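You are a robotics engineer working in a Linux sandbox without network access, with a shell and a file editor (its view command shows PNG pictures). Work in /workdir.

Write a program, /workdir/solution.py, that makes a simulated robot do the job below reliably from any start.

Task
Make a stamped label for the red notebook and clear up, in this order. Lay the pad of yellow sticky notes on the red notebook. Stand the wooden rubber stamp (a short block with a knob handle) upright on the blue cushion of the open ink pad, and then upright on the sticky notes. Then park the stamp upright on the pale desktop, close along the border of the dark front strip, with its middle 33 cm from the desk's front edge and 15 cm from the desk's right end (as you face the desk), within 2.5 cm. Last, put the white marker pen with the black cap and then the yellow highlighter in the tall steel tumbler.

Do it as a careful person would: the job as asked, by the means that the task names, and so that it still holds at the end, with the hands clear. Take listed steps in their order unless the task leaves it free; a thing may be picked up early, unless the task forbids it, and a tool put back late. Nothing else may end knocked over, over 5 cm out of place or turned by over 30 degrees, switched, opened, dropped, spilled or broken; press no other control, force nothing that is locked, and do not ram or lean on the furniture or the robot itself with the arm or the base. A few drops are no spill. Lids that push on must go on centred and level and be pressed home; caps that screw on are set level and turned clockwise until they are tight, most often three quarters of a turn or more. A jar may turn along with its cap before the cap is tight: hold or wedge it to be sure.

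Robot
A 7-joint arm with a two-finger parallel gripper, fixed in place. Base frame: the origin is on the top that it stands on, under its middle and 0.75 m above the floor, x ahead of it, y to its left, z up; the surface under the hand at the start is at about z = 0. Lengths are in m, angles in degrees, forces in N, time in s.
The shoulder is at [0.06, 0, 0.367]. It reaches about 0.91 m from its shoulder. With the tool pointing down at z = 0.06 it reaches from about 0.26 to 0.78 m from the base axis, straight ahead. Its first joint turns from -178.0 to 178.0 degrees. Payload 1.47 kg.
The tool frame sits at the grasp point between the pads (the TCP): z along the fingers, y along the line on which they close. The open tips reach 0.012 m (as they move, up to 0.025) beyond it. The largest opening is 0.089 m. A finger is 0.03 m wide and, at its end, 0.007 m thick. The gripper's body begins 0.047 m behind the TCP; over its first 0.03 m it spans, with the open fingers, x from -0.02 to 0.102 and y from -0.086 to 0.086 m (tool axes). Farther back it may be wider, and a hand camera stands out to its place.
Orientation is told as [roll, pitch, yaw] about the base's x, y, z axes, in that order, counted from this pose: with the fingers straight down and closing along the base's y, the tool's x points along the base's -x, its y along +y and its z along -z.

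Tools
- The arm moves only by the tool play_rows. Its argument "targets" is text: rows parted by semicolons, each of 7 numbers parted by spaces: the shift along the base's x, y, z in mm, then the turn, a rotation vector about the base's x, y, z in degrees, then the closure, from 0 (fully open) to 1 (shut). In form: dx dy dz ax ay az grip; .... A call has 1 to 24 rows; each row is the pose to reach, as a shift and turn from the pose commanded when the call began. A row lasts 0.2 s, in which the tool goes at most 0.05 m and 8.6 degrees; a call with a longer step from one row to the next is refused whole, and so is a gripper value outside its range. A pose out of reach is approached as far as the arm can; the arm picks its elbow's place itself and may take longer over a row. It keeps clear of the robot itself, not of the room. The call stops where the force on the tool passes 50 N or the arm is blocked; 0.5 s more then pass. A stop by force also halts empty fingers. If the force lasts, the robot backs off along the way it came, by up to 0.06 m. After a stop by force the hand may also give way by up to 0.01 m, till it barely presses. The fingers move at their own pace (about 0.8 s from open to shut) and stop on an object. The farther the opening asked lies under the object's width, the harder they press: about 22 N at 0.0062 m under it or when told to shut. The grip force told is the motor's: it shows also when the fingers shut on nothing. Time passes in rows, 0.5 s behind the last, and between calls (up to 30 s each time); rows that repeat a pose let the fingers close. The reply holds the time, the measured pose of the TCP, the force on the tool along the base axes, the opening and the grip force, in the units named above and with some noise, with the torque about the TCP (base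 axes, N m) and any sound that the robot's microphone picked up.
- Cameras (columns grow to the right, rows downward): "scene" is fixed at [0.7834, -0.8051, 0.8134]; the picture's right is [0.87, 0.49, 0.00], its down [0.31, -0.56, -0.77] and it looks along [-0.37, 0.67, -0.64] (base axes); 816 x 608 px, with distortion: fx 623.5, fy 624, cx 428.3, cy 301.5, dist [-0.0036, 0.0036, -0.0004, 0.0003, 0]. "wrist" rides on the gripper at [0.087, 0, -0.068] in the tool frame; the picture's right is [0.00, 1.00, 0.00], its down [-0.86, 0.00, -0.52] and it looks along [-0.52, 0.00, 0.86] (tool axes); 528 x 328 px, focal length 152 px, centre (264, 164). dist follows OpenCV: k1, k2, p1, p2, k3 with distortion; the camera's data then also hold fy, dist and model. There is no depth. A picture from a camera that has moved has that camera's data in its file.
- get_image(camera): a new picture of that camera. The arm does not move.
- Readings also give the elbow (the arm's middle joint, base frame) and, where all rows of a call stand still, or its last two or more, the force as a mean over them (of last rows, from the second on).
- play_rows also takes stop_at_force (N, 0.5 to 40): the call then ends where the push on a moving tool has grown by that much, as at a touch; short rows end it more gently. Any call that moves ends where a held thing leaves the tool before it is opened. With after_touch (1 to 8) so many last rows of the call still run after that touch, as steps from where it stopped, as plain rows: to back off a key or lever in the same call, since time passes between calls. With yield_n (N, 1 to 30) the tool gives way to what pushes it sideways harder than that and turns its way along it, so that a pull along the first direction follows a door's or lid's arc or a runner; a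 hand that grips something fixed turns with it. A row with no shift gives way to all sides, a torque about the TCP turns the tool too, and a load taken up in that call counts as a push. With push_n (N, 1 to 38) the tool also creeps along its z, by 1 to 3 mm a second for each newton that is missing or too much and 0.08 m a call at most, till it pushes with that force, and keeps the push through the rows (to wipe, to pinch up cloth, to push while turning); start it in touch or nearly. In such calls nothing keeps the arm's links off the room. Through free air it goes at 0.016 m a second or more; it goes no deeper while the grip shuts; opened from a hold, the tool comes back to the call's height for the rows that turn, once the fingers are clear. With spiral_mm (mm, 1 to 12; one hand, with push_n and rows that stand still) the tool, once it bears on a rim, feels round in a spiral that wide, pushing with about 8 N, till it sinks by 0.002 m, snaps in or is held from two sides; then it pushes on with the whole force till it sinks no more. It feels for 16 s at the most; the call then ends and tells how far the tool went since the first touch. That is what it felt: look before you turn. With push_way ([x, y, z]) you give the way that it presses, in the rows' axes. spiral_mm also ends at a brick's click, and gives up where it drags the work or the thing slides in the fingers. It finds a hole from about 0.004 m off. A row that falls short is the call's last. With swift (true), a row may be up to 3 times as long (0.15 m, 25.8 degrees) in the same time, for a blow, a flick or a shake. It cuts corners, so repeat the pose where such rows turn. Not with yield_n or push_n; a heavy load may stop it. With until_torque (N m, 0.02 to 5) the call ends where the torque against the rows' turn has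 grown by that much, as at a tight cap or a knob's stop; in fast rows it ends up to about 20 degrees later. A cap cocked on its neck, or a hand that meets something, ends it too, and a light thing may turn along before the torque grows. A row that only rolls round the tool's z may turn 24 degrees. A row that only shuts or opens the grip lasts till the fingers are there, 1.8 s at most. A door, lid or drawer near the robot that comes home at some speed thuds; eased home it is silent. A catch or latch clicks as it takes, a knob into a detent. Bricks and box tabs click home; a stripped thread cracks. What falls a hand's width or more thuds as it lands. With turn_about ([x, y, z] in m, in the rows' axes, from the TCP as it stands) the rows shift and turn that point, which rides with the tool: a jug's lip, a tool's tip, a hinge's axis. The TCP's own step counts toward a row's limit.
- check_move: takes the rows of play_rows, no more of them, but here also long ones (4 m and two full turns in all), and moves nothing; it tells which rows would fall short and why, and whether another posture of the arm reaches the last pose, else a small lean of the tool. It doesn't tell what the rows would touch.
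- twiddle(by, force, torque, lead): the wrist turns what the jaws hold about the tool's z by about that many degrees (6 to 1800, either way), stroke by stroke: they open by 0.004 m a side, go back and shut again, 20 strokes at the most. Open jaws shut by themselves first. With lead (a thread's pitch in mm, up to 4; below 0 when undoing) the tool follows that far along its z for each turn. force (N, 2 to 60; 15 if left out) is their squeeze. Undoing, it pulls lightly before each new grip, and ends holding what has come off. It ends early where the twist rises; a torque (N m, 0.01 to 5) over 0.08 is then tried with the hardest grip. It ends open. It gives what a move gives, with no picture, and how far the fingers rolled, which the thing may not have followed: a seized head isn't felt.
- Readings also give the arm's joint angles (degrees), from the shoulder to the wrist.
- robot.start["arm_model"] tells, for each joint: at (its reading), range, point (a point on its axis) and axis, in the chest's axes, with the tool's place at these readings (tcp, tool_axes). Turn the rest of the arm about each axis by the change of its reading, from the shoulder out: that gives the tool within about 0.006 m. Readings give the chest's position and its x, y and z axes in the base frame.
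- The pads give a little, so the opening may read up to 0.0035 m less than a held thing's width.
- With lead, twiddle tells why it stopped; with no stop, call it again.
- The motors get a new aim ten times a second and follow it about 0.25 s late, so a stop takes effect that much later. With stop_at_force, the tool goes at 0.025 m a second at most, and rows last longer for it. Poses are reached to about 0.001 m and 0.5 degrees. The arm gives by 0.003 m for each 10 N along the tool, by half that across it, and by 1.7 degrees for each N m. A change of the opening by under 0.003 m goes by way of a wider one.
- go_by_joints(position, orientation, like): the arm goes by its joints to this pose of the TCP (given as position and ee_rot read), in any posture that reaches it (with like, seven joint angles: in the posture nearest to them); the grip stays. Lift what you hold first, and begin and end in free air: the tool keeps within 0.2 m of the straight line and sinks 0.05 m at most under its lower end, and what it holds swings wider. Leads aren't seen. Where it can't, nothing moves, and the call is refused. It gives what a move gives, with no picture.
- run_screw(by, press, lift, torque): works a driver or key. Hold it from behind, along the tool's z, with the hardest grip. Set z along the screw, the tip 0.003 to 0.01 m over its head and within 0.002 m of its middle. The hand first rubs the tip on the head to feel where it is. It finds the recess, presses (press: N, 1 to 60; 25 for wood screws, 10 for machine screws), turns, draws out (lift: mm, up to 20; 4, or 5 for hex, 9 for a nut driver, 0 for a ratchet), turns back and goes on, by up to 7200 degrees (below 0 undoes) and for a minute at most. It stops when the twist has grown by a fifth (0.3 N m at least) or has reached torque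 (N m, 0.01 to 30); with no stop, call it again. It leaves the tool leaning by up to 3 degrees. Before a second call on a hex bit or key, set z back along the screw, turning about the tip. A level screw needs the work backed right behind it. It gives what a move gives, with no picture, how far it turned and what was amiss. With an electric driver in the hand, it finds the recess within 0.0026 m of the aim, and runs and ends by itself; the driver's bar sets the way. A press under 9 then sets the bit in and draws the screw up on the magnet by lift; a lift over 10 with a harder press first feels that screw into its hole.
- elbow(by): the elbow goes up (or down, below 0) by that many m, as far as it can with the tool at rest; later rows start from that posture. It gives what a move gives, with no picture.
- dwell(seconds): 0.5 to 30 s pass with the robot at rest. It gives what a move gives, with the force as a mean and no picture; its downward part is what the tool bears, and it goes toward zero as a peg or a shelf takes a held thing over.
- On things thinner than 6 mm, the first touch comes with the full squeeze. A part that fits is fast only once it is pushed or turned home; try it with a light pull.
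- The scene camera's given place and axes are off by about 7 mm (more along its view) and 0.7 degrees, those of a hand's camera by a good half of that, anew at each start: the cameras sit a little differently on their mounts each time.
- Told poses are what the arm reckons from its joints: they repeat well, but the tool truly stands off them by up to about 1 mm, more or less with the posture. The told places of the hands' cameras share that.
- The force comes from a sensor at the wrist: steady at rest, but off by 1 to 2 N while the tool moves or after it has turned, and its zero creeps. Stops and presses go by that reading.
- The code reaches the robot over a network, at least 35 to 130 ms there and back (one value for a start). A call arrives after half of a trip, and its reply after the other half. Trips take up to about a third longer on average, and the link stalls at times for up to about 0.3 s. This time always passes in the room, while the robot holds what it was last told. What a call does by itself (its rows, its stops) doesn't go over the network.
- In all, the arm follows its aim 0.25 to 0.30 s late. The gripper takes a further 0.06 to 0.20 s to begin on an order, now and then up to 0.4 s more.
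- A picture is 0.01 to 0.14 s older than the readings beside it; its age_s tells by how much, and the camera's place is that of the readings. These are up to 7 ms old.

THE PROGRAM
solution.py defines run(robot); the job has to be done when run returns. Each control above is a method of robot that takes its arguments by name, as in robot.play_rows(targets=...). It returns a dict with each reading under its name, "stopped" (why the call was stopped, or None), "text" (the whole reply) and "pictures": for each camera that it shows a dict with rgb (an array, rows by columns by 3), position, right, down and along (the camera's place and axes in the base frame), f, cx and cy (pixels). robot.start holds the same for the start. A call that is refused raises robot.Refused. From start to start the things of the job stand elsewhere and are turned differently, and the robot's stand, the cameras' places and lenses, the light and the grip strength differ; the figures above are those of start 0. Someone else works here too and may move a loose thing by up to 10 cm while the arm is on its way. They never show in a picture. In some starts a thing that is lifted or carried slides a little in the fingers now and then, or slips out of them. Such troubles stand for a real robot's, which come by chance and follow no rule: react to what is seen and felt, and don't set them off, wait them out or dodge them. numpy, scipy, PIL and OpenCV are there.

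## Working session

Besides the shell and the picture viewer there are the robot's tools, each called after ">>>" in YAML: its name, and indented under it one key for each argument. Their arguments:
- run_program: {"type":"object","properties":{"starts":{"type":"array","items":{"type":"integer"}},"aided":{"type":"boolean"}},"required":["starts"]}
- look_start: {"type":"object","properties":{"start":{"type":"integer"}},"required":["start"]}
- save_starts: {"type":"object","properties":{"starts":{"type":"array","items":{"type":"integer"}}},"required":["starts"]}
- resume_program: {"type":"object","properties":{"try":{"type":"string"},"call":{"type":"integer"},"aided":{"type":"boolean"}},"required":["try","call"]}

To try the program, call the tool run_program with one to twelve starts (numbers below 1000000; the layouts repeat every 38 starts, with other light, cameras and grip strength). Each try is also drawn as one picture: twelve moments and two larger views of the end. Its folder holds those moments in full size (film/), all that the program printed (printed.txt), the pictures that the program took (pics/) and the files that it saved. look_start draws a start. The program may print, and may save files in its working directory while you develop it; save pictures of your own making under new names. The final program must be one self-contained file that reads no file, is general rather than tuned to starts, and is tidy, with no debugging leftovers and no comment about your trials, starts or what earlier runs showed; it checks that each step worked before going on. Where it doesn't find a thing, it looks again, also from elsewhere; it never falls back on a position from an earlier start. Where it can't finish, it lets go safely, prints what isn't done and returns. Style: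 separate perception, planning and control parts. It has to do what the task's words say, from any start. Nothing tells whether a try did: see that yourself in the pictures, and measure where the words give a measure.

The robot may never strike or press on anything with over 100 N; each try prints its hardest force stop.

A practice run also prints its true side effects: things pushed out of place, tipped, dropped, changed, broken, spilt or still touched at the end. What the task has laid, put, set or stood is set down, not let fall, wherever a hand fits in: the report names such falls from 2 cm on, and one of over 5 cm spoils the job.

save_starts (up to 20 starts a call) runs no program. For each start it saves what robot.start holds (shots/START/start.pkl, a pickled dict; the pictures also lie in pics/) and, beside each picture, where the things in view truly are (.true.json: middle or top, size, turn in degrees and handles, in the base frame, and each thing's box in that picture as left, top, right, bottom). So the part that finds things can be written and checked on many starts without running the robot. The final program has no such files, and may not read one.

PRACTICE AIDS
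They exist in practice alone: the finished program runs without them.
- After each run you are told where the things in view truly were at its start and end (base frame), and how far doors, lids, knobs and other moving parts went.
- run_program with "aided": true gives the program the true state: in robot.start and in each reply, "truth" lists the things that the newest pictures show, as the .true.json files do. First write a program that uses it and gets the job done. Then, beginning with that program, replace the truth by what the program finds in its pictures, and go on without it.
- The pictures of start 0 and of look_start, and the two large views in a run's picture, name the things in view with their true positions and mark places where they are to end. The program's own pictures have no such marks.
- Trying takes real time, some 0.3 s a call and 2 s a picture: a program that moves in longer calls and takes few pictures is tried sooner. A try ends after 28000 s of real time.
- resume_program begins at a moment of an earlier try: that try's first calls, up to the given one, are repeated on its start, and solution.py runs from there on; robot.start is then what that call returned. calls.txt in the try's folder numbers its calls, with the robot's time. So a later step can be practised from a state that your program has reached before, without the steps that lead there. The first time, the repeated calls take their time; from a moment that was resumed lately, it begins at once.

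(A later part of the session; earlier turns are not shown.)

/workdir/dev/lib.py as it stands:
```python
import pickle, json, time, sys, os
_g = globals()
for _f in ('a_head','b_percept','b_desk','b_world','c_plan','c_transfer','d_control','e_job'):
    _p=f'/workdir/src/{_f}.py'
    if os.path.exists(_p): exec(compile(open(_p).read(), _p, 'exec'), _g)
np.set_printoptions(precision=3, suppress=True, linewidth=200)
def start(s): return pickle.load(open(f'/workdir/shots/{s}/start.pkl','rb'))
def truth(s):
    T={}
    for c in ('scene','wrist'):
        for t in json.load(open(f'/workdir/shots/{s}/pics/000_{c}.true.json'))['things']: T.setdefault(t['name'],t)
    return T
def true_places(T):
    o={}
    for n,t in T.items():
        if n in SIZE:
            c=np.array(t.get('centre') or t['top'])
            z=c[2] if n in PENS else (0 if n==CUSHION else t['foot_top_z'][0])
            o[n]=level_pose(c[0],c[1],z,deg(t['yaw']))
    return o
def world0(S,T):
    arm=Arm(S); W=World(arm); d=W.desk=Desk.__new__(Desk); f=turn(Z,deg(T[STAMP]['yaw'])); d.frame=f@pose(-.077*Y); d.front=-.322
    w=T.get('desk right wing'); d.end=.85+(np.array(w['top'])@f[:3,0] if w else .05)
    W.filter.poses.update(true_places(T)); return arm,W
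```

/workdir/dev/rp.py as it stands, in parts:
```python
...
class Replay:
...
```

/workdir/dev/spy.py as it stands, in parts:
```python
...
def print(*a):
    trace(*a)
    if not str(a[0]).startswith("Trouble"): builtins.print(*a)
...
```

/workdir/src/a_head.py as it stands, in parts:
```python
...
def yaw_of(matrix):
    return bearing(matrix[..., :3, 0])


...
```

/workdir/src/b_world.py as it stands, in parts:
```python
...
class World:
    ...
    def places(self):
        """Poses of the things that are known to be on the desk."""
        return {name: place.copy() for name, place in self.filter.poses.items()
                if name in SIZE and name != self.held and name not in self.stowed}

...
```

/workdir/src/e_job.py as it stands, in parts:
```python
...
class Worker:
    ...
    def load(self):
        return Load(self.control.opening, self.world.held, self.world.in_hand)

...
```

```bash
cd /workdir; cat src/b_percept.py
```

```text
# =============================================================================
# Perception
# =============================================================================

RED, BLUE, YELLOW, WOOD, DARK, LIGHT, EDGE = range(7)
CUE_CHANNEL = np.array([0, 1, 2, 3, 4, 4, 4])
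CUE_SIGN = np.array([1, 1, 1, 1, -1, 1, 1], np.float32)
CUE_FLOOR = np.array([0.3, 0.3, 0.3, 0.8, 0.1, 0.1, 0.1], np.float32)
CUE_FULL = np.array([0.45, 0.45, 0.45, 0.45, 0.22, 0.1, 0.15], np.float32)
USUAL_BIAS, HALO_SPREAD = np.array([0.5, 0, 0]), 0.8
FINEST_PIXEL = 0.0005


def cue_maps(rgb):
    """Per pixel: how red, blue, yellow and wood-coloured it is, and how bright (desktop = 1)."""
    soft = cv2.GaussianBlur(rgb, (0, 0), 0.7)
    logs = np.log(soft + 0.06)
    r, y = logs[..., 0] - logs[..., 1], logs[..., 1] - logs[..., 2]
    orange = r - 0.45 * y
    shadow_tint = np.interp(soft.mean(-1), (0.11, 0.2, 0.55), (0, 0.13, 0)).astype(np.float32)
    colours = [(r - 1.2 * np.maximum(y, 0) - 0.1) / 0.35, (-y - 0.5 * r - 0.18) / 0.35,
               np.min([(y - 0.07) / 0.24, (-orange - 0.05) / 0.12, (r + 0.35) / 0.15], 0),
               np.min([(y - shadow_tint - 0.07) / 0.16, (orange + 0.14) / 0.1, (0.27 - orange) / 0.1], 0)]
    return np.stack([*np.clip(colours, 0, 1), cv2.GaussianBlur(rgb.mean(-1), (0, 0), 0.5)])


def contrast(inner, outer, cues):
    """The step from inside to outside in the direction that a cue expects, and its strength (-1 to 1)."""
    step = np.where(cues == EDGE, np.maximum(outer - inner, 0.6 * (inner - outer)), CUE_SIGN[cues] * (inner - outer))
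    return step, np.clip(step / (inner + outer + CUE_FLOOR[cues]) / CUE_FULL[cues], -1, 1)


class Solid:
    """A convex part of a thing, with the cue that tells it from what is around it."""

    def __init__(self, cue, corners):
        self.cue, self.corners = cue, np.asarray(corners, float)
        self.planes = np.unique(ConvexHull(self.corners).equations.round(6), axis=0)

    @np.errstate(divide="ignore", invalid="ignore")
    def entry(self, eye, points, grown):
        """Where sight lines enter it, as a part of the way to their points; inf if they don't."""
        rates = (points - eye) @ self.planes[:, :3].T
        parts = (grown - self.planes[:, 3] - self.planes[:, :3] @ eye) / rates
        enter, leave = np.where(rates < 0, parts, 0).max(1), np.where(rates > 0, parts, np.inf).min(1)
        return np.where(enter < leave, enter, np.inf)

    def silhouette(self, eye):
        """Starts and ends of the edges that bound it as seen from an eye, clockwise."""
        rays = self.corners - eye
        along = unit(unit(rays).mean(0))
        right = unit(np.cross(along, (0.36, 0.48, 0.8)))
        flat = rays @ np.stack([right, np.cross(along, right)], 1) / (rays @ along)[:, None]
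        order = cv2.convexHull(flat.astype(np.float32), returnPoints=False)[:, 0]
        return self.corners[order], self.corners[np.roll(order, -1)]


def slab(cue, xs, ys, zs):
    return Solid(cue, list(itertools.product(xs, ys, zs)))


def turned(cue, profile, lying=False):
    """Solid of revolution from (height, radius) pairs, about z or, lying, about x."""
    corners = np.vstack([radius * heading(deg(np.arange(0, 360, 18))) + height * Z for height, radius in profile])
    return Solid(cue, np.roll(corners, 1, 1) if lying else corners)


PARTS = {
    NOTES: [slab(YELLOW, (-0.038, 0.038), (-0.038, 0.038), (0, 0.010)),
            slab(LIGHT, (-0.038, 0.038), (-0.038, 0.038), (0.0095, 0.010))],
    NOTEBOOK: [slab(RED, (-0.076, 0.076), (-0.106, 0.106), (0.011, 0.013))],
    CUSHION: [slab(BLUE, (-0.049, 0.049), (-0.030, 0.030), (0.013, 0.014)),
              slab(DARK, (-0.054, 0.054), (-0.036, 0.107), (0, 0.012))],
    STAMP: [turned(WOOD, [(0.046, 0.007), (0.056, 0.0125), (KNOB_HEIGHT, KNOB_RADIUS), (0.073, 0.013), (0.078, 0.009)]),
            turned(WOOD, [(BLOCK_HEIGHT, 0.007), (0.05, 0.007)]),
            slab(WOOD, (-0.030, 0.030), (-0.014, 0.014), (0.004, BLOCK_HEIGHT))],
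    MARKER: [turned(DARK, [(0.0195, 0.009), (0.0675, 0.0085)], True),
             turned(LIGHT, [(-0.06, 0.0085), (0.0195, 0.0085)], True),
             turned(DARK, [(-0.0675, 0.0075), (-0.06, 0.008)], True)],
    HIGHLIGHTER: [turned(YELLOW, [(-0.053, 0.0083), (0.055, 0.0085), (0.061, 0.005)], True),
                  turned(LIGHT, [(-0.061, 0.008), (-0.053, 0.0083)], True)],
    TUMBLER: [turned(EDGE, [(0, 0.032), (0.01, 0.0355), (0.16, 0.0365)])],
}
# One side of the stamp's block bears a white label, which may face up when the stamp lies.
LYING_STAMP = PARTS[STAMP][:2] + [Solid(EDGE, PARTS[STAMP][2].corners)]
STAND_PLATE = slab(EDGE, (-0.135, 0.135), (-0.13, 0.225), (0.07, 0.10))


@dataclass
class Outline:
    """Points on a thing's outline in its own frame, with outward normals, tangents and cues."""
    points: np.ndarray
    normals: np.ndarray
    tangents: np.ndarray
    cues: np.ndarray

    def __getitem__(self, chosen):
        return Outline(self.points[chosen], self.normals[chosen], self.tangents[chosen], self.cues[chosen])


def outline(name, place, eye, count=80):
    """About count points on the outlines of a thing's parts; short sides get more than their share."""
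    parts = LYING_STAMP if name == STAMP and place[2, 2] < 0.5 else PARTS[name]
    eye = (eye - place[:3, 3]) @ place[:3, :3]
    edges = [part.silhouette(eye) for part in parts]
    starts, ends = (np.vstack([edge[k] for edge in edges]) for k in (0, 1))
    owners = np.repeat(np.arange(len(edges)), [len(edge[0]) for edge in edges])
    spans = np.cross(unit(ends - eye), unit(starts - eye))
    lengths, normals = np.linalg.norm(spans, axis=1), unit(spans)
    shares = lengths / np.sqrt((normals @ normals.T > 0.8) @ lengths + 1e-9)
    along = np.interp((np.arange(count) + 0.5) / count, np.append(0, np.cumsum(shares)) / shares.sum(),
                      np.arange(len(shares) + 1))
    edge = along.astype(int)
    points = starts[edge] + (0.06 + 0.88 * (along - edge))[:, None] * (ends - starts)[edge]
    cues = np.array([part.cue for part in parts])[owners[edge]]
    shown = np.ones(count, bool)
    for k, part in enumerate(parts if len(edges) > 1 else ()):
        entry, alike = part.entry(eye, points, -0.0004), (name == STAMP) | (cues == part.cue) & (cues < DARK)
        shown &= (owners[edge] == k) | np.where(alike, np.isinf(entry), entry > 1)
    return Outline(points, normals[edge], unit(ends - starts)[edge], cues)[shown]


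class View:
    """A picture with its camera's pose, the tool's pose and the robot's parts that may hide things."""

    def __init__(self, source, picture, pose_filter, tool, spheres):
        self.source, self.filter, self.tool = source, pose_filter, tool
        self.focal = np.array([picture["f"], picture.get("fy", picture["f"])], np.float32)
        self.centre = np.array([picture["cx"], picture["cy"]], np.float32)
        self.rgb = picture["rgb"].astype(np.float32)
        if picture.get("dist") is not None:
            matrix = np.array([[self.focal[0], 0, self.centre[0]], [0, self.focal[1], self.centre[1]], [0, 0, 1]])
            self.rgb = cv2.undistort(self.rgb, matrix, np.array(picture["dist"], float))
        axes = np.column_stack([picture["right"], picture["down"], picture["along"]])
        self.told = pose(picture["position"], Rotation.from_matrix(axes).as_matrix())
        self.spheres = spheres[np.linalg.norm(spheres[:, :3] - self.eye, axis=1) > spheres[:, 3] + 0.03]
        self.maps = None

    @property
    def camera(self):
        return self.told @ self.filter.poses[self.source]

    @property
    def eye(self):
        return self.camera[:3, 3]

    def blur(self, place):
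        """By how many pixels a place may show off, as the camera's pose isn't known exactly."""
        doubt = self.filter.spread(self.source)
        return np.hypot(0.7, 0.5 * self.focal[0] * (doubt[0] / np.linalg.norm(place[:3, 3] - self.eye) + doubt[3]))

    def pixels(self, points):
        """Where points in the camera's frame show."""
        depths = np.maximum(points[..., 2], 1e-4)
        return np.stack([points[..., k] / depths * self.focal[k] + self.centre[k] for k in (0, 1)], -1)

    def frames(self, pixels):
        return ((pixels > 2) & (pixels < np.array(self.rgb.shape[1::-1]) - 3)).all(-1)

    def project(self, points):
        return self.pixels((points - self.eye) @ self.camera[:3, :3])

    def sample(self, pixels, channels):
        """Values at pixels (m, n, 2), each of the n columns from its own channel."""
        height, width = self.maps.shape[1:]
        columns = np.clip(pixels[..., 0], 0, width - 1).astype(np.float32)
        rows = (np.clip(pixels[..., 1], 0, height - 1) + channels * height).astype(np.float32)
        return cv2.remap(self.maps.reshape(-1, width), columns, rows, cv2.INTER_LINEAR)

    def shows(self, points, others=()):
        """Which points (n, 3) are in the picture and not behind the robot or other things."""
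        shown = self.frames(self.project(points))
        rays, centres = points - self.eye, self.spheres[:, :3] - self.eye
        lengths = np.linalg.norm(rays, axis=1)[:, None]
        along = rays @ centres.T / lengths
        nearest = np.clip(along, 0, lengths + 0.003)
        misses = dot(centres, centres) - 2 * nearest * along + nearest ** 2
        shown &= (misses > (self.spheres[:, 3] + 0.002 + 1.5 * nearest / self.focal[0]) ** 2).all(1)
        shown &= STAND_PLATE.entry(self.eye, points, 0.003) > 1
        for name, place in others:
            inverse = np.linalg.inv(place)
            eye, local = apply(inverse, self.eye[None])[0], apply(inverse, points)
            for part in PARTS[name]:
                shown &= part.entry(eye, local, 0.002) > 1 - 0.008 / lengths[:, 0]
        return shown

    @cached_property
    def desktop_shown(self):
        """Per pixel: 0 where the robot hides the desktop's plane, else 1."""
        height, width = self.rgb.shape[:2]
        pixels = np.dstack(np.meshgrid(np.arange(3, width, 6), np.arange(3, height, 6)))
        rays = np.dstack([(pixels - self.centre) / self.focal, np.ones(pixels.shape[:2])]) @ self.camera[:3, :3].T
        points = self.eye + rays * self.eye[2] / np.maximum(-rays[..., 2:], 0.1)
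        shown = ndimage.binary_erosion(self.shows(points.reshape(-1, 3)).reshape(pixels.shape[:2]))
        return cv2.resize(shown.astype(np.uint8), (width, height), interpolation=cv2.INTER_NEAREST)

    @cached_property
    def _desktop_logs(self):
        return np.where(self.desktop_shown[..., None], np.log(self.rgb + 6), np.float32(np.nan))

    def colours(self, points):
        """Log colours at points (m, n, 3) on the desktop; nan where they aren't seen."""
        pixels = np.clip(self.project(points), -9, 9999).astype(np.float32)
        return cv2.remap(self._desktop_logs, pixels[..., 0], pixels[..., 1], cv2.INTER_LINEAR,
                         borderValue=(np.nan,) * 3)


def nudged(place, change, pivot):
    """A pose after a small shift and a turn about a pivot, both in the parent's axes."""
    spin = cv2.Rodrigues(np.asarray(change[3:], float))[0]
    return pose(pivot + change[:3] + spin @ (place[:3, 3] - pivot), spin @ place[:3, :3])


@dataclass
class Sighting:
    """A thing's outline matched to the edges in one picture.

    The edges may be biased in three ways: colours bleed outwards, and the picture is shifted in u and v.
    """
    view: View
    points: np.ndarray
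    directions: np.ndarray
    bias_slopes: np.ndarray
    edges: np.ndarray
    weights: np.ndarray
    share: float
    pixel_size: float

    @property
    def quality(self):
        return self.weights.mean()

    @property
    def worth(self):
        """1 for a whole thing seen from close by, less for part of it or from afar."""
        return self.share / max(1.0, 500 * self.pixel_size)

    def misses(self, place, bias=USUAL_BIAS):
        """How far the edges lie outside the outline of a pose, in pixels."""
        return self.edges - self.bias_slopes @ bias - dot(self.view.project(apply(place, self.points)), self.directions)

    def slopes(self, place, hinge):
        """Change of the outline's pixels per shift along a frame's axes and per turn about them."""
        points, camera = apply(place, self.points), self.view.camera
        local = (points - camera[:3, 3]) @ camera[:3, :3]
        across = self.directions * self.view.focal / local[:, 2:]
        pull = np.column_stack([across, -dot(across, local[:, :2]) / local[:, 2]]) @ camera[:3, :3].T
        return np.hstack([pull @ hinge[:3, :3], np.cross(points - hinge[:3, 3], pull) @ hinge[:3, :3]])


@dataclass
class Match:
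    """A thing's pose with the sightings that bear on it."""
    name: str
    place: np.ndarray
    sightings: list

    @property
    def worth(self):
        return sum(sighting.worth for sighting in self.sightings)

    @property
    def quality(self):
        return sum(sighting.worth * sighting.quality for sighting in self.sightings) / max(self.worth, 1e-9)

    @property
    def merit(self):
        """Above 0 if the pictures speak for the pose."""
        return (self.quality - 0.4) * self.worth


def yellow_beyond_tip(view, place):
    """From 0 to 1; it is high where the white ring under the highlighter's cap is mistaken for the pen's end."""
    tip, further = view.project(apply(place, np.outer((0.055, 0.061), X)))
    radius = view.focal[0] * SIZE[HIGHLIGHTER][1] / 2 / np.linalg.norm(place[:3, 3] - view.eye)
    return view.sample((further + np.outer((1.4, 1.9), radius * unit(further - tip)))[None], YELLOW).mean()


def wood_in_knob(view, place, others):
    """From 0 to 1; it is low where the stamp's knob should show and something else does."""
    core = KNOB_HEIGHT * Z + np.vstack([0.008 * np.eye(3), -0.008 * np.eye(3), np.outer((0, -0.014, -0.022), Z)])
    eye, points = (view.eye - place[:3, 3]) @ place[:3, :3], apply(place, core)
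    points = points[(PARTS[STAMP][2].entry(eye, core, 0.002) > 1) & view.shows(points, others)]
    return 1.0 if len(points) < 3 else min(1.0, view.sample(view.project(points)[None], WOOD).mean() / 0.4)


def match_edges(view, name, place, bias, reach, others):
    """Looks for an edge within reach (m) of each visible point of a thing's outline."""
    whole = outline(name, place, view.eye)
    line = whole[view.shows(apply(place, whole.points), others)]
    if len(line.points) < 12:
        return None
    pixels, ahead, beside = (view.project(apply(place, line.points + step))
                             for step in (0, 1e-4 * line.tangents, reach * line.normals))
    tangents = unit(ahead - pixels)
    directions = np.column_stack([tangents[:, 1], -tangents[:, 0]])
    bias_slopes = np.column_stack([line.cues < DARK, directions])
    widths = np.clip(np.abs(dot(beside - pixels, directions)), 1.5, reach / FINEST_PIXEL)
    pixels = pixels + (bias_slopes @ bias)[:, None] * directions
    span = np.ceil(1.5 * widths.max()) + 2
    offsets = np.arange(-span, span + 0.1, 0.5)
    crossings = pixels + offsets[:, None, None] * directions
    profile = np.mean([view.sample(crossings + side * tangents, CUE_CHANNEL[line.cues]) for side in (-1, 0, 1)], 0)
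    steps, strengths = contrast(profile[:-6], profile[6:], line.cues)
    peaks = (steps[1:-1] >= steps[:-2]) & (steps[1:-1] >= steps[2:])
    offsets = offsets[4:-4]
    merits = peaks * np.clip(strengths[1:-1], 0, 1) * np.exp(-0.5 * (offsets[:, None] / widths) ** 2)
    best, each = (merits * (1 + 0.2 * steps[1:-1] / (np.abs(steps).max(0) + 1e-6))).argmax(0), np.arange(len(pixels))
    before, peak, after = (steps[best + k, each] for k in range(3))
    found = offsets[best] + 0.25 * np.clip((after - before) / (2 * peak - before - after + 1e-6), -1, 1)
    sight, share = place[:3, 3] - view.eye, len(pixels) / len(whole.points)
    if name in PENS:
        share *= min(1.0, 2 * np.linalg.norm(np.cross(unit(sight), place[:3, 0])))
    weights = merits[best, each]
    if name == HIGHLIGHTER:
        weights[line.points[:, 0] > 0.05] *= 1 - 0.95 * yellow_beyond_tip(view, place)
    if name == STAMP:
        weights *= wood_in_knob(view, place, others)
    return Sighting(view, line.points, directions, bias_slopes, dot(pixels, directions) + found, weights,
                    share, np.linalg.norm(sight) / view.focal[0])


def fit(views, name, start, hinge, spread, others):
    """Draws a thing's pose to the edges near its outline; it may shift and turn in a hinge frame by a spread."""
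    bias_spreads = [np.append(HALO_SPREAD, [view.blur(start)] * 2) for view in views]
    stiffness = np.concatenate([spread, *bias_spreads]) ** -2.0
    change, place = np.zeros(len(stiffness)), start
    biases = change[6:].reshape(-1, 3)
    for reach, rounds in ((0.006, 3), (0.004, 2), (0.003, 2), (0.002, 0)):
        sightings = {k: match_edges(view, name, place, USUAL_BIAS + biases[k], reach, others)
                     for k, view in enumerate(views)}
        sightings = {k: sighting for k, sighting in sightings.items() if sighting}
        if not sightings:
            break
        for _ in range(rounds):
            normal, pull = np.diag(stiffness), -stiffness * change
            for k, sighting in sightings.items():
                misses = sighting.misses(place, USUAL_BIAS + biases[k])
                slopes = np.hstack([sighting.slopes(place, hinge),
                                    np.kron(np.eye(len(views))[k], sighting.bias_slopes)])
                weights = 0.4 * sighting.weights / (max(1.0, 0.7 * reach / sighting.pixel_size) ** 2 + misses ** 2)
                normal, pull = normal + slopes.T * weights @ slopes, pull + slopes.T @ (weights * misses)
            change += np.linalg.solve(normal, pull)
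            place = nudged(start, (change[:6].reshape(2, 3) @ hinge[:3, :3].T).ravel(), hinge[:3, 3])
    return Match(name, place, list(sightings.values()))


def sweep(view, name, rests, shifts, on_desk=False, count=3):
    """The poses, of some rests each moved by some shifts, whose outlines suit a picture best."""
    body = PARTS[name][0]
    middles = apply(np.array(rests), body.corners.mean(0)[None]).mean(0) + shifts
    around = np.vstack([np.zeros(3), *(part * SIZE[name][0] * heading(deg(np.arange(0, 360, step)))
                                       for part, step in ((0.2, 45), (0.36, 15))[:1 + (name in PENS)])])
    pixels = view.project(middles[:, None] + around)
    useful = view.frames(pixels) & (np.linalg.norm(middles - view.eye, axis=1) < 0.004 * view.focal[0])[:, None]
    if body.cue < DARK:
        useful &= view.sample(pixels, body.cue) > 0.5
    useful = useful.sum(1) > 1
    groups = np.unique(np.round(unit(middles[useful] - view.eye) / 0.5), axis=0, return_inverse=True)[1]
    found, inverse = [], np.linalg.inv(view.camera)
    for group in np.unique(groups):
        spots = shifts[useful][groups == group]
        moves = (spots @ inverse[:3, :3].T).astype(np.float32)[:, None]
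        for rest in rests:
            line = outline(name, shifted(rest, spots.mean(0)), view.eye, 36)
            sides = [apply(inverse @ rest, line.points + side * line.normals).astype(np.float32)
                     for side in (-0.005, 0.005)]
            pixels = [view.pixels(moves + side) for side in sides]
            scores = contrast(*(view.sample(side, CUE_CHANNEL[line.cues]) for side in pixels), line.cues)[1] - 0.2
            if on_desk:
                scores *= cv2.remap(view.desktop_shown, pixels[0], None, cv2.INTER_NEAREST)
            scores = scores.mean(1)
            found.append((scores.max(), shifted(rest, spots[scores.argmax()])))
    chosen = []
    for score, place in sorted(found, key=lambda pair: -pair[0]):
        if score <= 0 or len(chosen) == count:
            break
        if all(shift > 0.015 or angle > deg(25) for shift, angle in (pose_gap(place, other) for other in chosen)):
            chosen.append(place)
    return chosen
```

```bash
cd /workdir; cat dev/rp.py; cat dev/sheet.py; ls runs/050_start250/pics/*.png | xargs -n1 basename | tr '\n' ' '
```

```text
"""Replay of an unaided run's pictures."""
from lib import *
import glob
class Replay:
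    def __init__(r,run):
        r.d='/workdir/runs/%s/pics/'%run; s=int(run.split('start')[-1]); r.S=S=start(s%38); r.arm=Arm(S); r.W=World(r.arm); r.P=TransferPlanner(r.arm,r.W)
        class R: start=S
        c=Controller(R,r.arm); p=S['pictures']['wrist']; r.mount=np.linalg.inv(r.cam(p))@c.tool; r.q=c.joints; r.opening=.089
        r.names=sorted(f.split('/')[-1][:-5] for f in glob.glob(r.d+'*.json') if 'true' not in f)
        V=[r.view('0w'),r.view('0s')]; r.opening=.01; V+=[r.view(n[:3]+n[4]) for n in r.names[2:8]]
        r.W.desk=Desk.find(V); r.W.survey(V); r.W.desk.measure([v for v in V if v.source=='wrist'])
    def cam(r,p): return pose(p['position'],Rotation.from_matrix(np.column_stack([p['right'],p['down'],p['along']])).as_matrix())
    def view(r,a):
        src={'w':'wrist','s':'scene'}[a[-1]]; f=r.d+'%03d_%s'%(int(a[:-1]),src); p=json.load(open(f+'.json')); p['rgb']=cv2.imread(f+'.png')[...,::-1]
        if src=='wrist':
            r.tool=r.cam(p)@r.mount; q,c=r.P.rate(r.tool[None],Load(.01),STAND); q2=r.arm.nearest(r.tool,r.q if np.isnan(q[0]).any() else q[0]); r.q=r.q if q2 is None else q2
        return r.W.view(src,p,r.q,r.tool,r.opening)
    def look(r,ids,*sought,show=None):
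        seen=r.W.observe([r.view(a) for a in ids.split()],sought); n=show or r.W.held or sought[0]; p=r.W.filter.place(n,r.tool)
        print(ids,n in seen,p[:3,3],'yaw %.0f'%np.degrees(yaw_of(p)),'z axis',p[:3,2],'tool',r.tool[:3,3]); return seen
"""sheet.py RUN cols ids... : contact sheet; scene pictures are cropped round the hand of the nearest wrist picture"""
import sys,cv2,json,numpy as np,glob
run,cols=sys.argv[1],int(sys.argv[2]); d='/workdir/runs/%s/pics/'%run; ims=[]
ws=sorted(int(f[-14:-11]) for f in glob.glob(d+'*_wrist.json'))
for a in sys.argv[3:]:
    n,c=int(a[:-1]),{'w':'wrist','s':'scene'}[a[-1]]
    im=cv2.imread(d+'%03d_%s.png'%(n,c))
    if c=='scene':
        p=json.load(open(d+'%03d_scene.json'%n)); w=json.load(open(d+'%03d_wrist.json'%min(ws,key=lambda k:abs(k-n+.4))))
        al,dn=np.array(w['along']),np.array(w['down']); z=-.52*dn+.86*al; x=-.86*dn-.52*al
        P=np.array(w['position'])-.087*x+.068*z-[0,0,.03]-p['position']; u=p['cx']+p['f']*(P@p['right'])/(P@p['along']); v=p['cy']+p['f']*(P@p['down'])/(P@p['along'])
        u,v=int(np.clip(u,132,816-132)),int(np.clip(v,82,608-82)); im=im[v-82:v+82,u-132:u+132]
    else: im=im[:270,47:481]
    im=cv2.resize(im,(396,246),interpolation=cv2.INTER_CUBIC); cv2.putText(im,a,(4,18),0,.6,(0,255,0),2); ims.append(im)
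while len(ims)%cols: ims.append(ims[0]*0)
cv2.imwrite('/tmp/ex.jpg',np.vstack([np.hstack(ims[k:k+cols]) for k in range(0,len(ims),cols)]),[1,88])
000_scene.png 000_wrist.png 004_wrist.png 005_scene.png 007_wrist.png 008_scene.png 010_wrist.png 011_scene.png 014_wrist.png 017_wrist.png 021_wrist.png 026_wrist.png 030_wrist.png 031_scene.png 038_wrist.png 041_wrist.png 045_wrist.png 048_wrist.png 053_wrist.png 056_wrist.png 057_scene.png 064_wrist.png 067_wrist.png 071_wrist.png 074_wrist.png 079_wrist.png 081_wrist.png 082_scene.png 089_wrist.png 092_wrist.png 095_wrist.png 099_wrist.png 103_wrist.png 105_wrist.png 106_scene.png 113_wrist.png 116_wrist.png 119_wrist.png 120_scene.png 122_wrist.png 123_scene.png 126_wrist.png 127_scene.png 129_wrist.png 130_scene.png 132_wrist.png 135_wrist.png 137_wrist.png 139_wrist.png 142_wrist.png 144_wrist.png 147_wrist.png 151_wrist.png 154_wrist.png 156_wrist.png 160_wrist.png 165_wrist.png 168_wrist.png 169_scene.png 173_wrist.png 179_wrist.png 181_wrist.png 184_wrist.png 185_scene.png 187_wrist.png 188_scene.png 190_wrist.png 191_scene.png 193_wrist.png 194_scene.png 196_wrist.png 197_scene.png 199_wrist.png 200_scene.png 202_wrist.png 203_scene.png 205_wrist.png 206_scene.png 208_wrist.png 209_scene.png 211_wrist.png 212_scene.png 214_wrist.png 215_scene.png 217_wrist.png 220_wrist.png 221_scene.png 223_wrist.png 224_scene.png 226_wrist.png 227_scene.png 229_wrist.png 230_scene.png 232_wrist.png 233_scene.png 235_wrist.png 236_scene.png 238_wrist.png 239_scene.png 241_wrist.png 242_scene.png 244_wrist.png 245_scene.png 247_wrist.png 248_scene.png 250_wrist.png 251_scene.png 253_wrist.png 256_wrist.png 257_scene.png 259_wrist.png 260_scene.png 262_wrist.png 263_scene.png 265_wrist.png 266_scene.png 268_wrist.png 269_scene.png 271_wrist.png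 272_scene.png 274_wrist.png 275_scene.png 277_wrist.png 278_scene.png 280_wrist.png 281_scene.png 283_wrist.png 284_scene.png 286_wrist.png 287_scene.png 289_wrist.png 292_wrist.png 293_scene.png 295_wrist.png 296_scene.png 298_wrist.png 299_scene.png 301_wrist.png 302_scene.png 304_wrist.png 305_scene.png 307_wrist.png 308_scene.png 310_wrist.png 311_scene.png 313_wrist.png 314_scene.png 316_wrist.png 317_scene.png 319_wrist.png 320_scene.png 322_wrist.png 323_scene.png 325_wrist.png 328_wrist.png 329_scene.png 331_wrist.png 332_scene.png 334_wrist.png 335_scene.png 337_wrist.png 338_scene.png 340_wrist.png 341_scene.png 343_wrist.png 344_scene.png 346_wrist.png 347_scene.png 349_wrist.png 350_scene.png 352_wrist.png 353_scene.png 355_wrist.png 356_scene.png 358_wrist.png 359_scene.png 361_wrist.png 364_wrist.png 365_scene.png 367_wrist.png 368_scene.png 370_wrist.png 371_scene.png 373_wrist.png 374_scene.png 376_wrist.png 377_scene.png 379_wrist.png 380_scene.png 382_wrist.png 383_scene.png 385_wrist.png 386_scene.png 388_wrist.png 389_scene.png 391_wrist.png 392_scene.png 394_wrist.png 395_scene.png 397_wrist.png 400_wrist.png 401_scene.png 403_wrist.png 404_scene.png 406_wrist.png 407_scene.png 409_wrist.png 410_scene.png 412_wrist.png 413_scene.png 415_wrist.png 416_scene.png 418_wrist.png 419_scene.png 421_wrist.png 422_scene.png 424_wrist.png 425_scene.png 427_wrist.png 428_scene.png 430_wrist.png 431_scene.png 433_wrist.png 436_wrist.png 437_scene.png 439_wrist.png 440_scene.png 442_wrist.png 443_scene.png 445_wrist.png 446_scene.png 448_wrist.png 449_scene.png 451_wrist.png 452_scene.png 454_wrist.png 455_scene.png 457_wrist.png 458_scene.png 460_wrist.png 461_scene.png 463_wrist.png 464_scene.png 466_wrist.png 467_scene.png 469_wrist.png 472_wrist.png 473_scene.png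 475_wrist.png 476_scene.png 478_wrist.png 479_scene.png 481_wrist.png 482_scene.png 484_wrist.png 485_scene.png 487_wrist.png 488_scene.png 490_wrist.png 491_scene.png 493_wrist.png 494_scene.png 496_wrist.png 497_scene.png 499_wrist.png 500_scene.png 502_wrist.png 503_scene.png 505_wrist.png 508_wrist.png 509_scene.png 511_wrist.png 512_scene.png 514_wrist.png 515_scene.png 517_wrist.png 518_scene.png 520_wrist.png 521_scene.png 523_wrist.png 524_scene.png 526_wrist.png 527_scene.png 529_wrist.png 530_scene.png 532_wrist.png 533_scene.png 535_wrist.png 536_scene.png 538_wrist.png 539_scene.png 
```

```bash
cd /workdir/dev; export OMP_NUM_THREADS=1 OPENBLAS_NUM_THREADS=1; python3 sheet.py 050_start250 4 0w 4w 7w 10w 113w 116w 119w 122w 126w 129w 132w 135w 137w 139w 142w 144w 147w 151w 154w 156w
cat > m1.py <<'E'
from rp import *
r=Replay('050_start250')
for n,p in r.W.places().items(): print(n,p[:3,3].round(3),'yaw %.0f'%np.degrees(yaw_of(p)))
E
python3 m1.py; ls ../runs/050_start250; sed -n 100,160p ../runs/050_start250/calls.txt | cut -c1-100
```

```text
notebook [ 0.158 -0.393 -0.001] yaw 167
sticky notes [ 0.306 -0.751 -0.   ] yaw 25
ink pad [ 0.475 -0.411  0.001] yaw -109
highlighter [-0.17  -0.334  0.009] yaw -84
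rubber stamp [ 0.359 -0.289  0.   ] yaw 137
steel tumbler [ 0.241 -0.172 -0.   ] yaw -12
marker pen [-0.165 -0.332  0.009] yaw -78
calls.txt
film
film.png
pics
printed.txt
solution.py
100 186.7 s get_image
101 187.1 s get_image
102 194.3 s go_by_joints
103 194.5 s get_image
104 195.0 s get_image
105 199.1 s go_by_joints
106 201.6 s go_by_joints
107 201.8 s get_image
108 201.9 s get_image
109 208.6 s go_by_joints
110 208.8 s get_image
111 209.0 s get_image
112 217.2 s go_by_joints
113 217.4 s get_image
114 223.2 s go_by_joints
115 223.4 s get_image
116 227.3 s go_by_joints
117 227.4 s get_image
118 234.9 s go_by_joints
119 235.1 s get_image
120 238.1 s go_by_joints
121 238.2 s get_image
122 242.2 s go_by_joints
123 242.4 s get_image
124 243.9 s play_rows
125 247.4 s play_rows
126 247.6 s get_image
127 250.0 s play_rows
128 256.0 s go_by_joints
129 256.2 s get_image
130 263.8 s go_by_joints
131 263.9 s get_image
132 267.1 s go_by_joints
133 267.2 s get_image
134 270.4 s go_by_joints
135 271.3 s play_rows
136 274.8 s play_rows
137 274.9 s get_image
138 276.9 s play_rows
139 277.8 s play_rows
140 279.1 s play_rows
141 279.3 s get_image
142 282.0 s go_by_joints
143 284.2 s go_by_joints
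144 284.4 s get_image
145 284.6 s get_image
146 286.6 s play_rows
147 289.5 s play_rows
148 294.2 s play_rows
149 294.3 s get_image
150 295.9 s play_rows
151 297.4 s play_rows
152 298.8 s play_rows
153 302.4 s go_by_joints
154 302.6 s get_image
155 303.8 s go_by_joints
156 303.9 s get_image
157 306.9 s go_by_joints
158 308.2 s go_by_joints
159 308.3 s get_image
160 308.6 s get_image
```

View /tmp/ex.jpg

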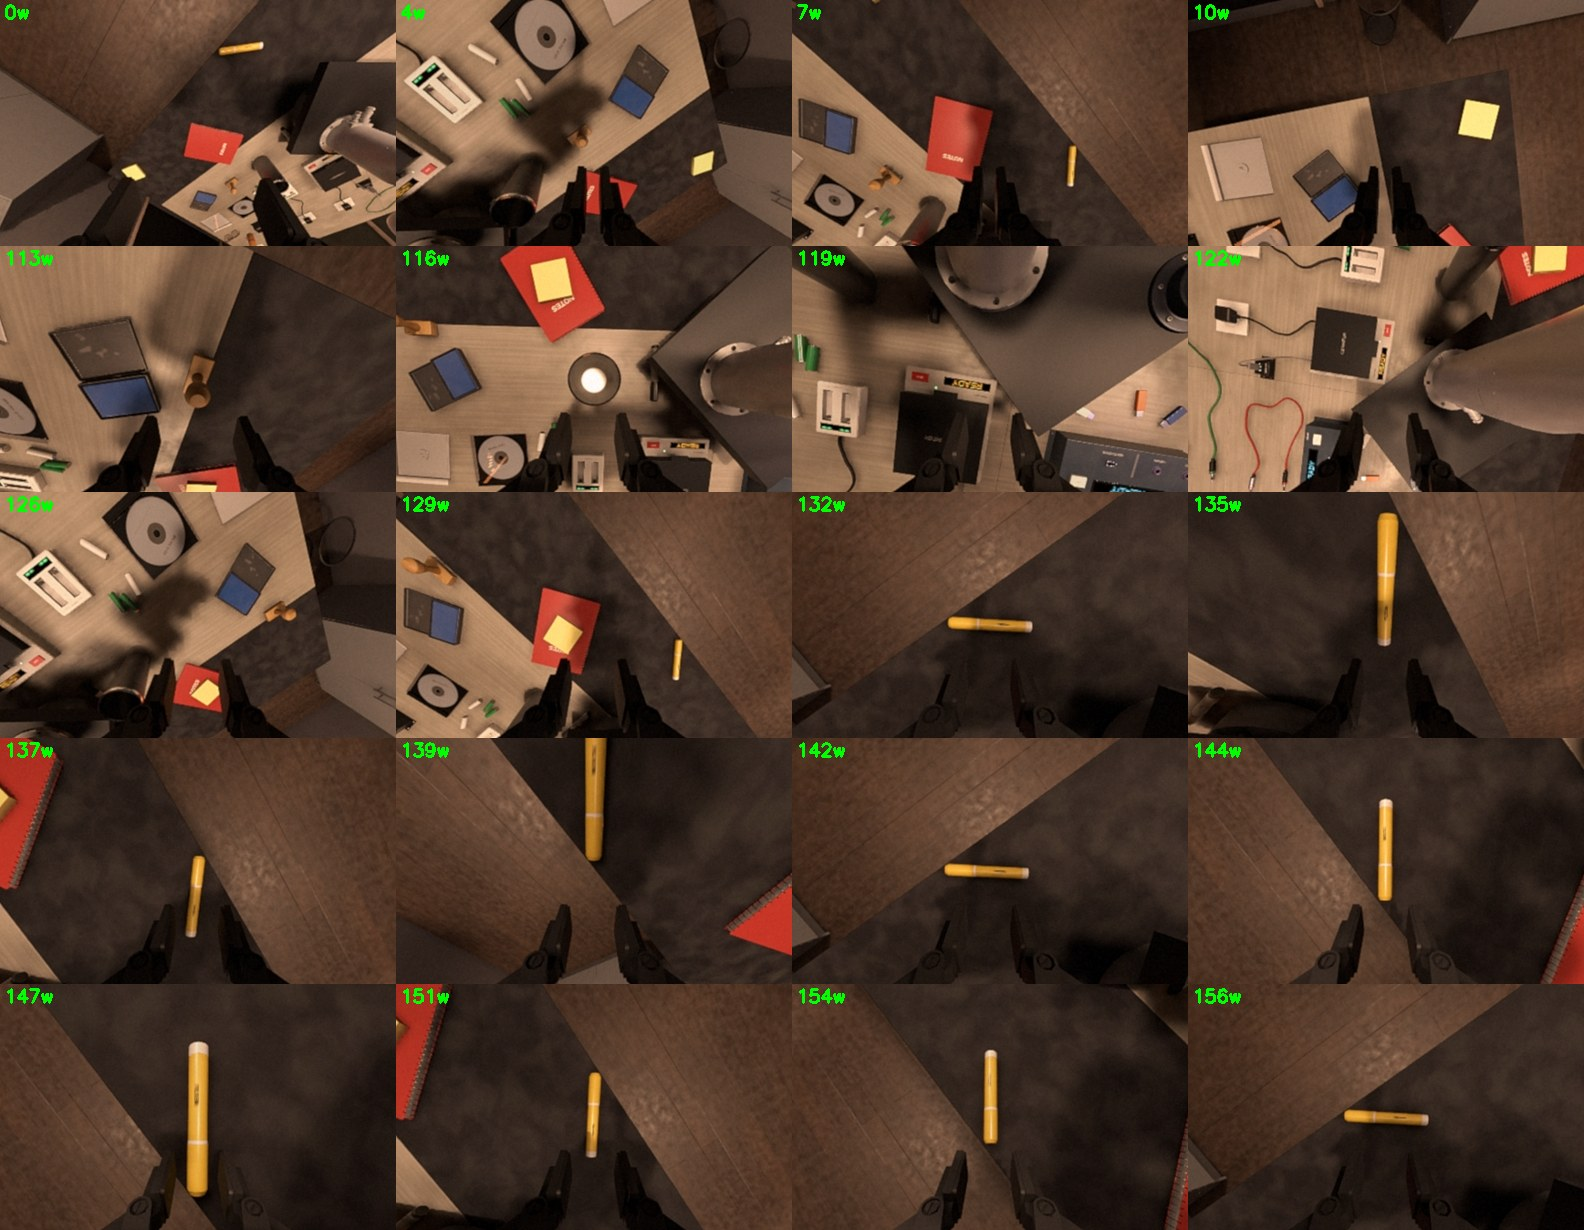

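View /workdir/runs/050_start250/pics/005_scene.png

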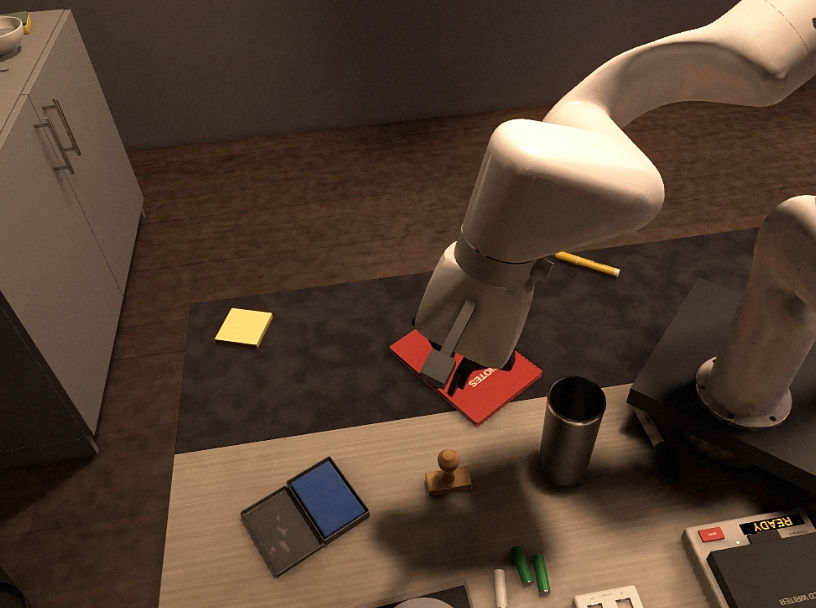

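```bash
cd /workdir/dev; export OMP_NUM_THREADS=1 OPENBLAS_NUM_THREADS=1; cat lib.py; cat ../shots/22/pics/000_scene.true.json | python3 -c "
import json,sys
for t in json.load(sys.stdin): print(t)" | cut -c1-300; ls ../runs | grep -E "start(22|60|98|136|174|212|250)$"; sed -n 1,200p ../src/c_plan.py | grep -n "def \|class "
```

```text
import pickle, json, time, sys, os
_g = globals()
for _f in ('a_head','b_percept','b_desk','b_world','c_plan','c_transfer','d_control','e_job'):
    _p=f'/workdir/src/{_f}.py'
    if os.path.exists(_p): exec(compile(open(_p).read(), _p, 'exec'), _g)
np.set_printoptions(precision=3, suppress=True, linewidth=200)
def start(s): return pickle.load(open(f'/workdir/shots/{s}/start.pkl','rb'))
def truth(s):
    T={}
    for c in ('scene','wrist'):
        for t in json.load(open(f'/workdir/shots/{s}/pics/000_{c}.true.json'))['things']: T.setdefault(t['name'],t)
    return T
def true_places(T):
    o={}
    for n,t in T.items():
        if n in SIZE:
            c=np.array(t.get('centre') or t['top'])
            z=c[2] if n in PENS else (0 if n==CUSHION else t['foot_top_z'][0])
            o[n]=level_pose(c[0],c[1],z,deg(t['yaw']))
    return o
def world0(S,T):
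    arm=Arm(S); W=World(arm); d=W.desk=Desk.__new__(Desk); f=turn(Z,deg(T[STAMP]['yaw'])); d.frame=f@pose(-.077*Y); d.front=-.322
    w=T.get('desk right wing'); d.end=.85+(np.array(w['top'])@f[:3,0] if w else .05)
    W.filter.poses.update(true_places(T)); return arm,W
time_s
things
014_start22
015_start22
028_start136
038_start174
041_start212
050_start250
8:class Load:
14:    def held_spheres(self):
17:    def loosened(self):
23:class Station:
33:    def following(self, before, after, turning):
40:def thing_prisms(name, place):
58:def least_gap(spheres, prisms):
63:def shortfall(value, wanted):
68:def cheapest(costs, count):
73:class Planner:
85:    def __init__(self, arm, world):
89:    def obstacles(self, *ignored):
104:    def _hand_gaps(self, tools, load, prisms):
114:    def _arm_gap(self, frames, load, prisms):
127:    def gaps(self, joints, load, prisms):
132:    def rate(self, tools, load, prisms):
152:    def _keeps_clear(self, path, load, prisms, margins):
162:    def line(self, joints, shift, load, prisms):
174:    def way_out(self, joints, shifts, load, prisms):
186:    def _leg_is_free(self, start, end, load, prisms):
194:    def _detours(self, start, goal):
```

```bash
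cd /workdir; cat src/c_plan.py
```

```text
# =============================================================================
# Planning
# =============================================================================

@dataclass
class Load:
    """What rides on the wrist: the hand at some opening and maybe a thing in it."""
    opening: float
    name: str = None
    in_hand: np.ndarray = None

    def held_spheres(self):
        return carried(self.in_hand, thing_spheres(self.name))

    def loosened(self):
        """The load with the fingers opened for letting go."""
        return replace(self, opening=min(self.opening + OPEN_WIDTH[self.name] - HELD_WIDTH[self.name], FULL_OPENING))


@dataclass
class Station:
    """A working pose, the poses close by for coming and leaving, and the fingers' opening before and after."""
    entry_opening: float
    exit_opening: float
    tool: np.ndarray
    joints: np.ndarray
    entry: np.ndarray
    entry_joints: np.ndarray
    exit: np.ndarray

    def following(self, before, after, turning):
        """The station after the thing that it was planned for has proved to lie a little elsewhere."""
        spin = turn(Z, turning * Rotation.from_matrix(after[:3, :3] @ before[:3, :3].T).as_rotvec()[2])
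        motion = pose(after[:3, 3]) @ spin @ pose(-before[:3, 3])
        return replace(self, tool=motion @ self.tool, entry=motion @ self.entry, exit=motion @ self.exit)


def thing_prisms(name, place):
    """The obstacles that a thing makes."""
    length, width, height = SIZE[name]
    top = place[2, 3] + height
    if name == TUMBLER:
        return [Prism(place, (0, 0), width / 2, 0, top, TUMBLER_BORE)]
    if name == CUSHION:
        return [Prism(place, CASE_HALF, 0, 0, top + 0.002),
                Prism(place @ pose(LID_OFFSET * Y), CASE_HALF, 0, 0, place[2, 3] + LID_RIM)]
    if name == NOTEBOOK:
        return [Prism(place, (length / 2 + 0.002, width / 2), 0, 0, top + 0.002)]
    spheres = carried(place, thing_spheres(name))
    frame = turn(Z, yaw_of(place))
    local = spheres[:, :3] @ frame[:3, :3]
    low, high = (local - spheres[:, 3:]).min(0), (local + spheres[:, 3:]).max(0)
    return [Prism(frame @ pose((low + high) / 2), tuple((high - low)[:2] / 2), 0, 0, high[2])]


def least_gap(spheres, prisms):
    gaps = [(prism.distance(spheres[..., :3]) - spheres[..., 3]).min(-1) for prism in prisms]
    return np.min(gaps, 0)


def shortfall(value, wanted):
    """Cost that is 0 from the wanted value on and 1 at zero."""
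    return np.clip(1 - value / wanted, 0, None) ** 2


def cheapest(costs, count):
    """Indices of the lowest finite costs."""
    return np.argsort(costs)[:min(count, np.isfinite(costs).sum())]


class Planner:
    """Rates poses and finds paths among the things that the world model knows.

    Gaps are told in four columns: to the desktop, from the hand to obstacles,
    from the held thing to obstacles, and from the arm to obstacles or itself.
    """

    LEAST_GAPS = np.array([-0.001, 0.002, 0.001, 0.004])
    TRAVEL_GAPS = np.array([0.03, 0.02, 0.02, 0.015])
    SWIVELS = deg([0, -30, 30])
    JOINT_WEIGHTS = np.array([1.0, 1.5, 0.7, 1.0, 0.4, 0.6, 0.25])

    def __init__(self, arm, world):
        self.arm, self.world = arm, world
        self.random = np.random.default_rng(0)

    def obstacles(self, *ignored):
        """What to keep clear of; fingers may come close to what an ignored thing lies on."""
        places, desk = self.world.places(), self.world.desk
        loose = [centre for name, place in places.items() if name in HELD_WIDTH
                 for centre in apply(place, thing_spheres(name)[:, :3])]
        prisms = STAND + ([desk.clutter(loose)] if desk else [])
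        if TUMBLER not in places:
            prisms.append(Prism(pose(), (2, 2), 0, 0, SIZE[TUMBLER][2]))
        sinks = {base: 0.002 if (name, base) == (STAMP, CUSHION) else 0.004
                 for name in ignored if name in HELD_WIDTH for base in self.world.beneath(name)}
        for name, place in places.items():
            if name not in ignored:
                prisms += thing_prisms(name, shifted(place, -sinks.get(name, 0) * Z))
        return prisms

    def _hand_gaps(self, tools, load, prisms):
        hand = carried(tools, hand_spheres(load.opening))
        floor = (hand[..., 2] - hand[..., 3]).min(-1)
        held_gap = np.ones_like(floor)
        if load.name:
            held = carried(tools, load.held_spheres())
            floor = np.minimum(floor, (held[..., 2] - held[..., 3]).min(-1))
            held_gap = least_gap(held, prisms)
        return np.stack([floor, least_gap(hand, prisms), held_gap], -1)

    def _arm_gap(self, frames, load, prisms):
        links = [carried(frames[..., k, :, :], spheres) for k, spheres in enumerate(LINK_SPHERES)]
        hand = hand_spheres(load.opening)
        hand = hand[hand[:, 3] > 0.01]
        if load.name:
            hand = np.vstack([hand, load.held_spheres()])
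        hand = carried(frames[..., 6, :, :], hand)
        moving = np.concatenate(links[1:], -2)
        return np.min([
            least_gap(moving, prisms), (moving[..., 2] - moving[..., 3]).min(-1),
            mutual_gap(np.concatenate(links[:3], -2), np.concatenate(links[4:] + [hand], -2)),
            mutual_gap(np.concatenate(links[3:5], -2), hand) + 0.005], 0)

    def gaps(self, joints, load, prisms):
        frames = self.arm.frames(joints)
        return np.concatenate([self._hand_gaps(frames[..., 6, :, :], load, prisms),
                               self._arm_gap(frames, load, prisms)[..., None]], -1)

    def rate(self, tools, load, prisms):
        """Best posture and its cost for each tool pose; the cost is inf where there is none."""
        joints, costs = np.full((len(tools), 7), np.nan), np.full(len(tools), np.inf)
        hand = self._hand_gaps(tools, load, prisms)
        free = np.flatnonzero((hand >= self.LEAST_GAPS[:3]).all(1))
        if not len(free):
            return joints, costs
        options, swivels = self.arm.postures(tools[free], self.SWIVELS)
        valid = ~np.isnan(options[..., 0]) & (np.abs(swivels) < deg(70))
        angles = options[valid]
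        gap = self._arm_gap(self.arm.frames(angles), load, prisms)
        cost = np.full(valid.shape, np.inf)
        cost[valid] = np.where(gap < self.LEAST_GAPS[3], np.inf, (
            3 * shortfall(gap, 0.05) + 3 * shortfall(self.arm.leeway(angles), deg(25))
            + 3 * shortfall(self.arm.bend(angles), deg(30)) + swivels[valid] ** 2
            + 2 * np.clip(np.abs(angles[:, 4]) - deg(80), 0, None)))
        joints[free] = options[np.arange(len(free)), cost.argmin(1)]
        costs[free] = cost.min(1) + 2 * shortfall(hand[free, 1:], 0.02).sum(1)
        return joints, costs

    def _keeps_clear(self, path, load, prisms, margins):
        """Whether a path keeps its margins; near its ends, the ends' own gaps are allowed."""
        gaps = self.gaps(path, load, prisms)
        places = self.arm.tool(path)[:, :3, 3]
        needed = np.broadcast_to(margins, gaps.shape)
        for end in (0, -1):
            away = np.linalg.norm(places - places[end], axis=1)[:, None]
            needed = np.minimum(needed, np.minimum(gaps[end] - 0.002, 0.8 * gaps[end]) + 0.08 * away)
        return bool((gaps >= needed).all())

    def line(self, joints, shift, load, prisms):
        """The posture after a straight shift of the tool, or None if that is barred."""
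        start, path = self.arm.tool(joints), [joints]
        for part in np.linspace(0, 1, int(np.linalg.norm(shift) / 0.015) + 2)[1:]:
            step = self.arm.nearest(shifted(start, part * shift), path[-1])
            if step is None or np.abs(step - path[-1]).max() > deg(30) or self.arm.leeway(step) < deg(2):
                return None
            path.append(step)
        clear = ((self.gaps(path[-1], load, prisms) >= self.LEAST_GAPS).all()
                 and self._keeps_clear(np.array(path), load, prisms, self.LEAST_GAPS + 0.001))
        return path[-1] if clear else None

    def way_out(self, joints, shifts, load, prisms):
        """The first of some shifts that leads into the open, else the most open one, with its end posture; or None."""
        best, most_room = None, -np.inf
        for shift in shifts:
            end = self.line(joints, shift, load, prisms)
            room = -np.inf if end is None else self.gaps(end, load, prisms)[1:].min()
            if room > self.TRAVEL_GAPS[1:].min():
                return shift, end
            if room > most_room + 0.003:
                best, most_room = (shift, end), room
        return best

    def _leg_is_free(self, start, end, load, prisms):
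        path = np.linspace(start, end, int(np.abs((end - start) * self.JOINT_WEIGHTS).max() / deg(1.2)) + 3)
        if load.name:
            inside = self.world.desk.inset(self.arm.tool(path)[:, :3, 3])
            if inside.min() < min(0.06, inside[0], inside[-1]) - 0.02:
                return False
        return self._keeps_clear(path, load, prisms, self.TRAVEL_GAPS)

    def _detours(self, start, goal):
        """Postures above both ends and on the way between them."""
        postures = []
        for joints in (start, goal, (start + goal) / 2):
            tool = self.arm.tool(joints)
            out = heading(self.arm.outward(tool[:3, 3]))
            reach = (tool[:3, 3] - self.arm.shoulder) @ out
            for rise, draw in itertools.product((0.05, 0.12, 0.22), (0, 0.5)):
                postures.append(self.arm.nearest(shifted(tool, rise * Z + draw * (0.5 - reach) * out), joints))
            for height in (0.3, 0.45):
                place = (self.arm.shoulder + 0.45 * out) * (1, 1, 0) + height * Z
                ready = self.arm.postures(tool_pose(place, bearing(out))[None], np.zeros(1))[0][0, 0]
                postures.append(np.append(ready[:6], joints[6]))
        return [p for p in postures if p is not None and not np.isnan(p).any()]

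    def _escape(self, joints, load, prisms):
        """Postures, each a short step from the last, that lead from a tight place into the open."""
        postures = []
        for _ in range(10):
            steps = joints + self.random.normal(0, deg(3), (120, 7)) / np.sqrt(self.JOINT_WEIGHTS)
            room = np.column_stack([self.gaps(steps, load, prisms) / self.TRAVEL_GAPS, self.arm.leeway(steps) / deg(3)])
            best = np.log(np.clip(room, 1e-6, (8, 3, 3, 3, 3))).sum(1).argmax()
            joints = steps[best]
            postures.append(joints)
            if room[best, :3].min() > 3:
                break
        return postures

    def route(self, start, goal, load, prisms):
        """Postures that lead from start to goal by straight joint moves, or None."""
        if self._leg_is_free(start, goal, load, prisms):
            return [goal]
        nodes, tested = [start, goal], {(0, 1): False}
        extra = self._detours(start, goal)
        needed = np.minimum(self.TRAVEL_GAPS, 0.7 * self.gaps(np.array(nodes), load, prisms).min(0))
        for _ in range(3):
            nodes += [p for p in extra if self.arm.leeway(p) > deg(2) and (self.gaps(p, load, prisms) >= needed).all()]
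            chain = self._shortest_chain(np.array(nodes), tested, load, prisms)
            if chain:
                return chain
            picks = self.random.integers(len(nodes), size=(20, 2))
            extra = [*(np.array(nodes)[picks].mean(1) + self.random.normal(0, deg(14), (20, 7))),
                     *self._escape(start, load, prisms), *self._escape(goal, load, prisms)]
        return None

    def _shortest_chain(self, nodes, tested, load, prisms):
        """Lazy roadmap search from node 0 to node 1: legs are tested only when they are used."""
        lengths = np.linalg.norm((nodes[:, None] - nodes) * self.JOINT_WEIGHTS, axis=-1) + 0.25
        while True:
            for (a, b), free in tested.items():
                if not free:
                    lengths[a, b] = lengths[b, a] = np.inf
            total, before = dijkstra(lengths, indices=0, return_predecessors=True)
            if np.isinf(total[1]):
                return None
            chain = [1]
            while chain[0] != 0:
                chain.insert(0, before[chain[0]])
            for leg in (tuple(sorted(pair)) for pair in zip(chain, chain[1:])):
                if leg not in tested:
                    tested[leg] = self._leg_is_free(nodes[leg[0]], nodes[leg[1]], load, prisms)
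                if not tested[leg]:
                    break
            else:
                return list(nodes[chain[1:]])
```

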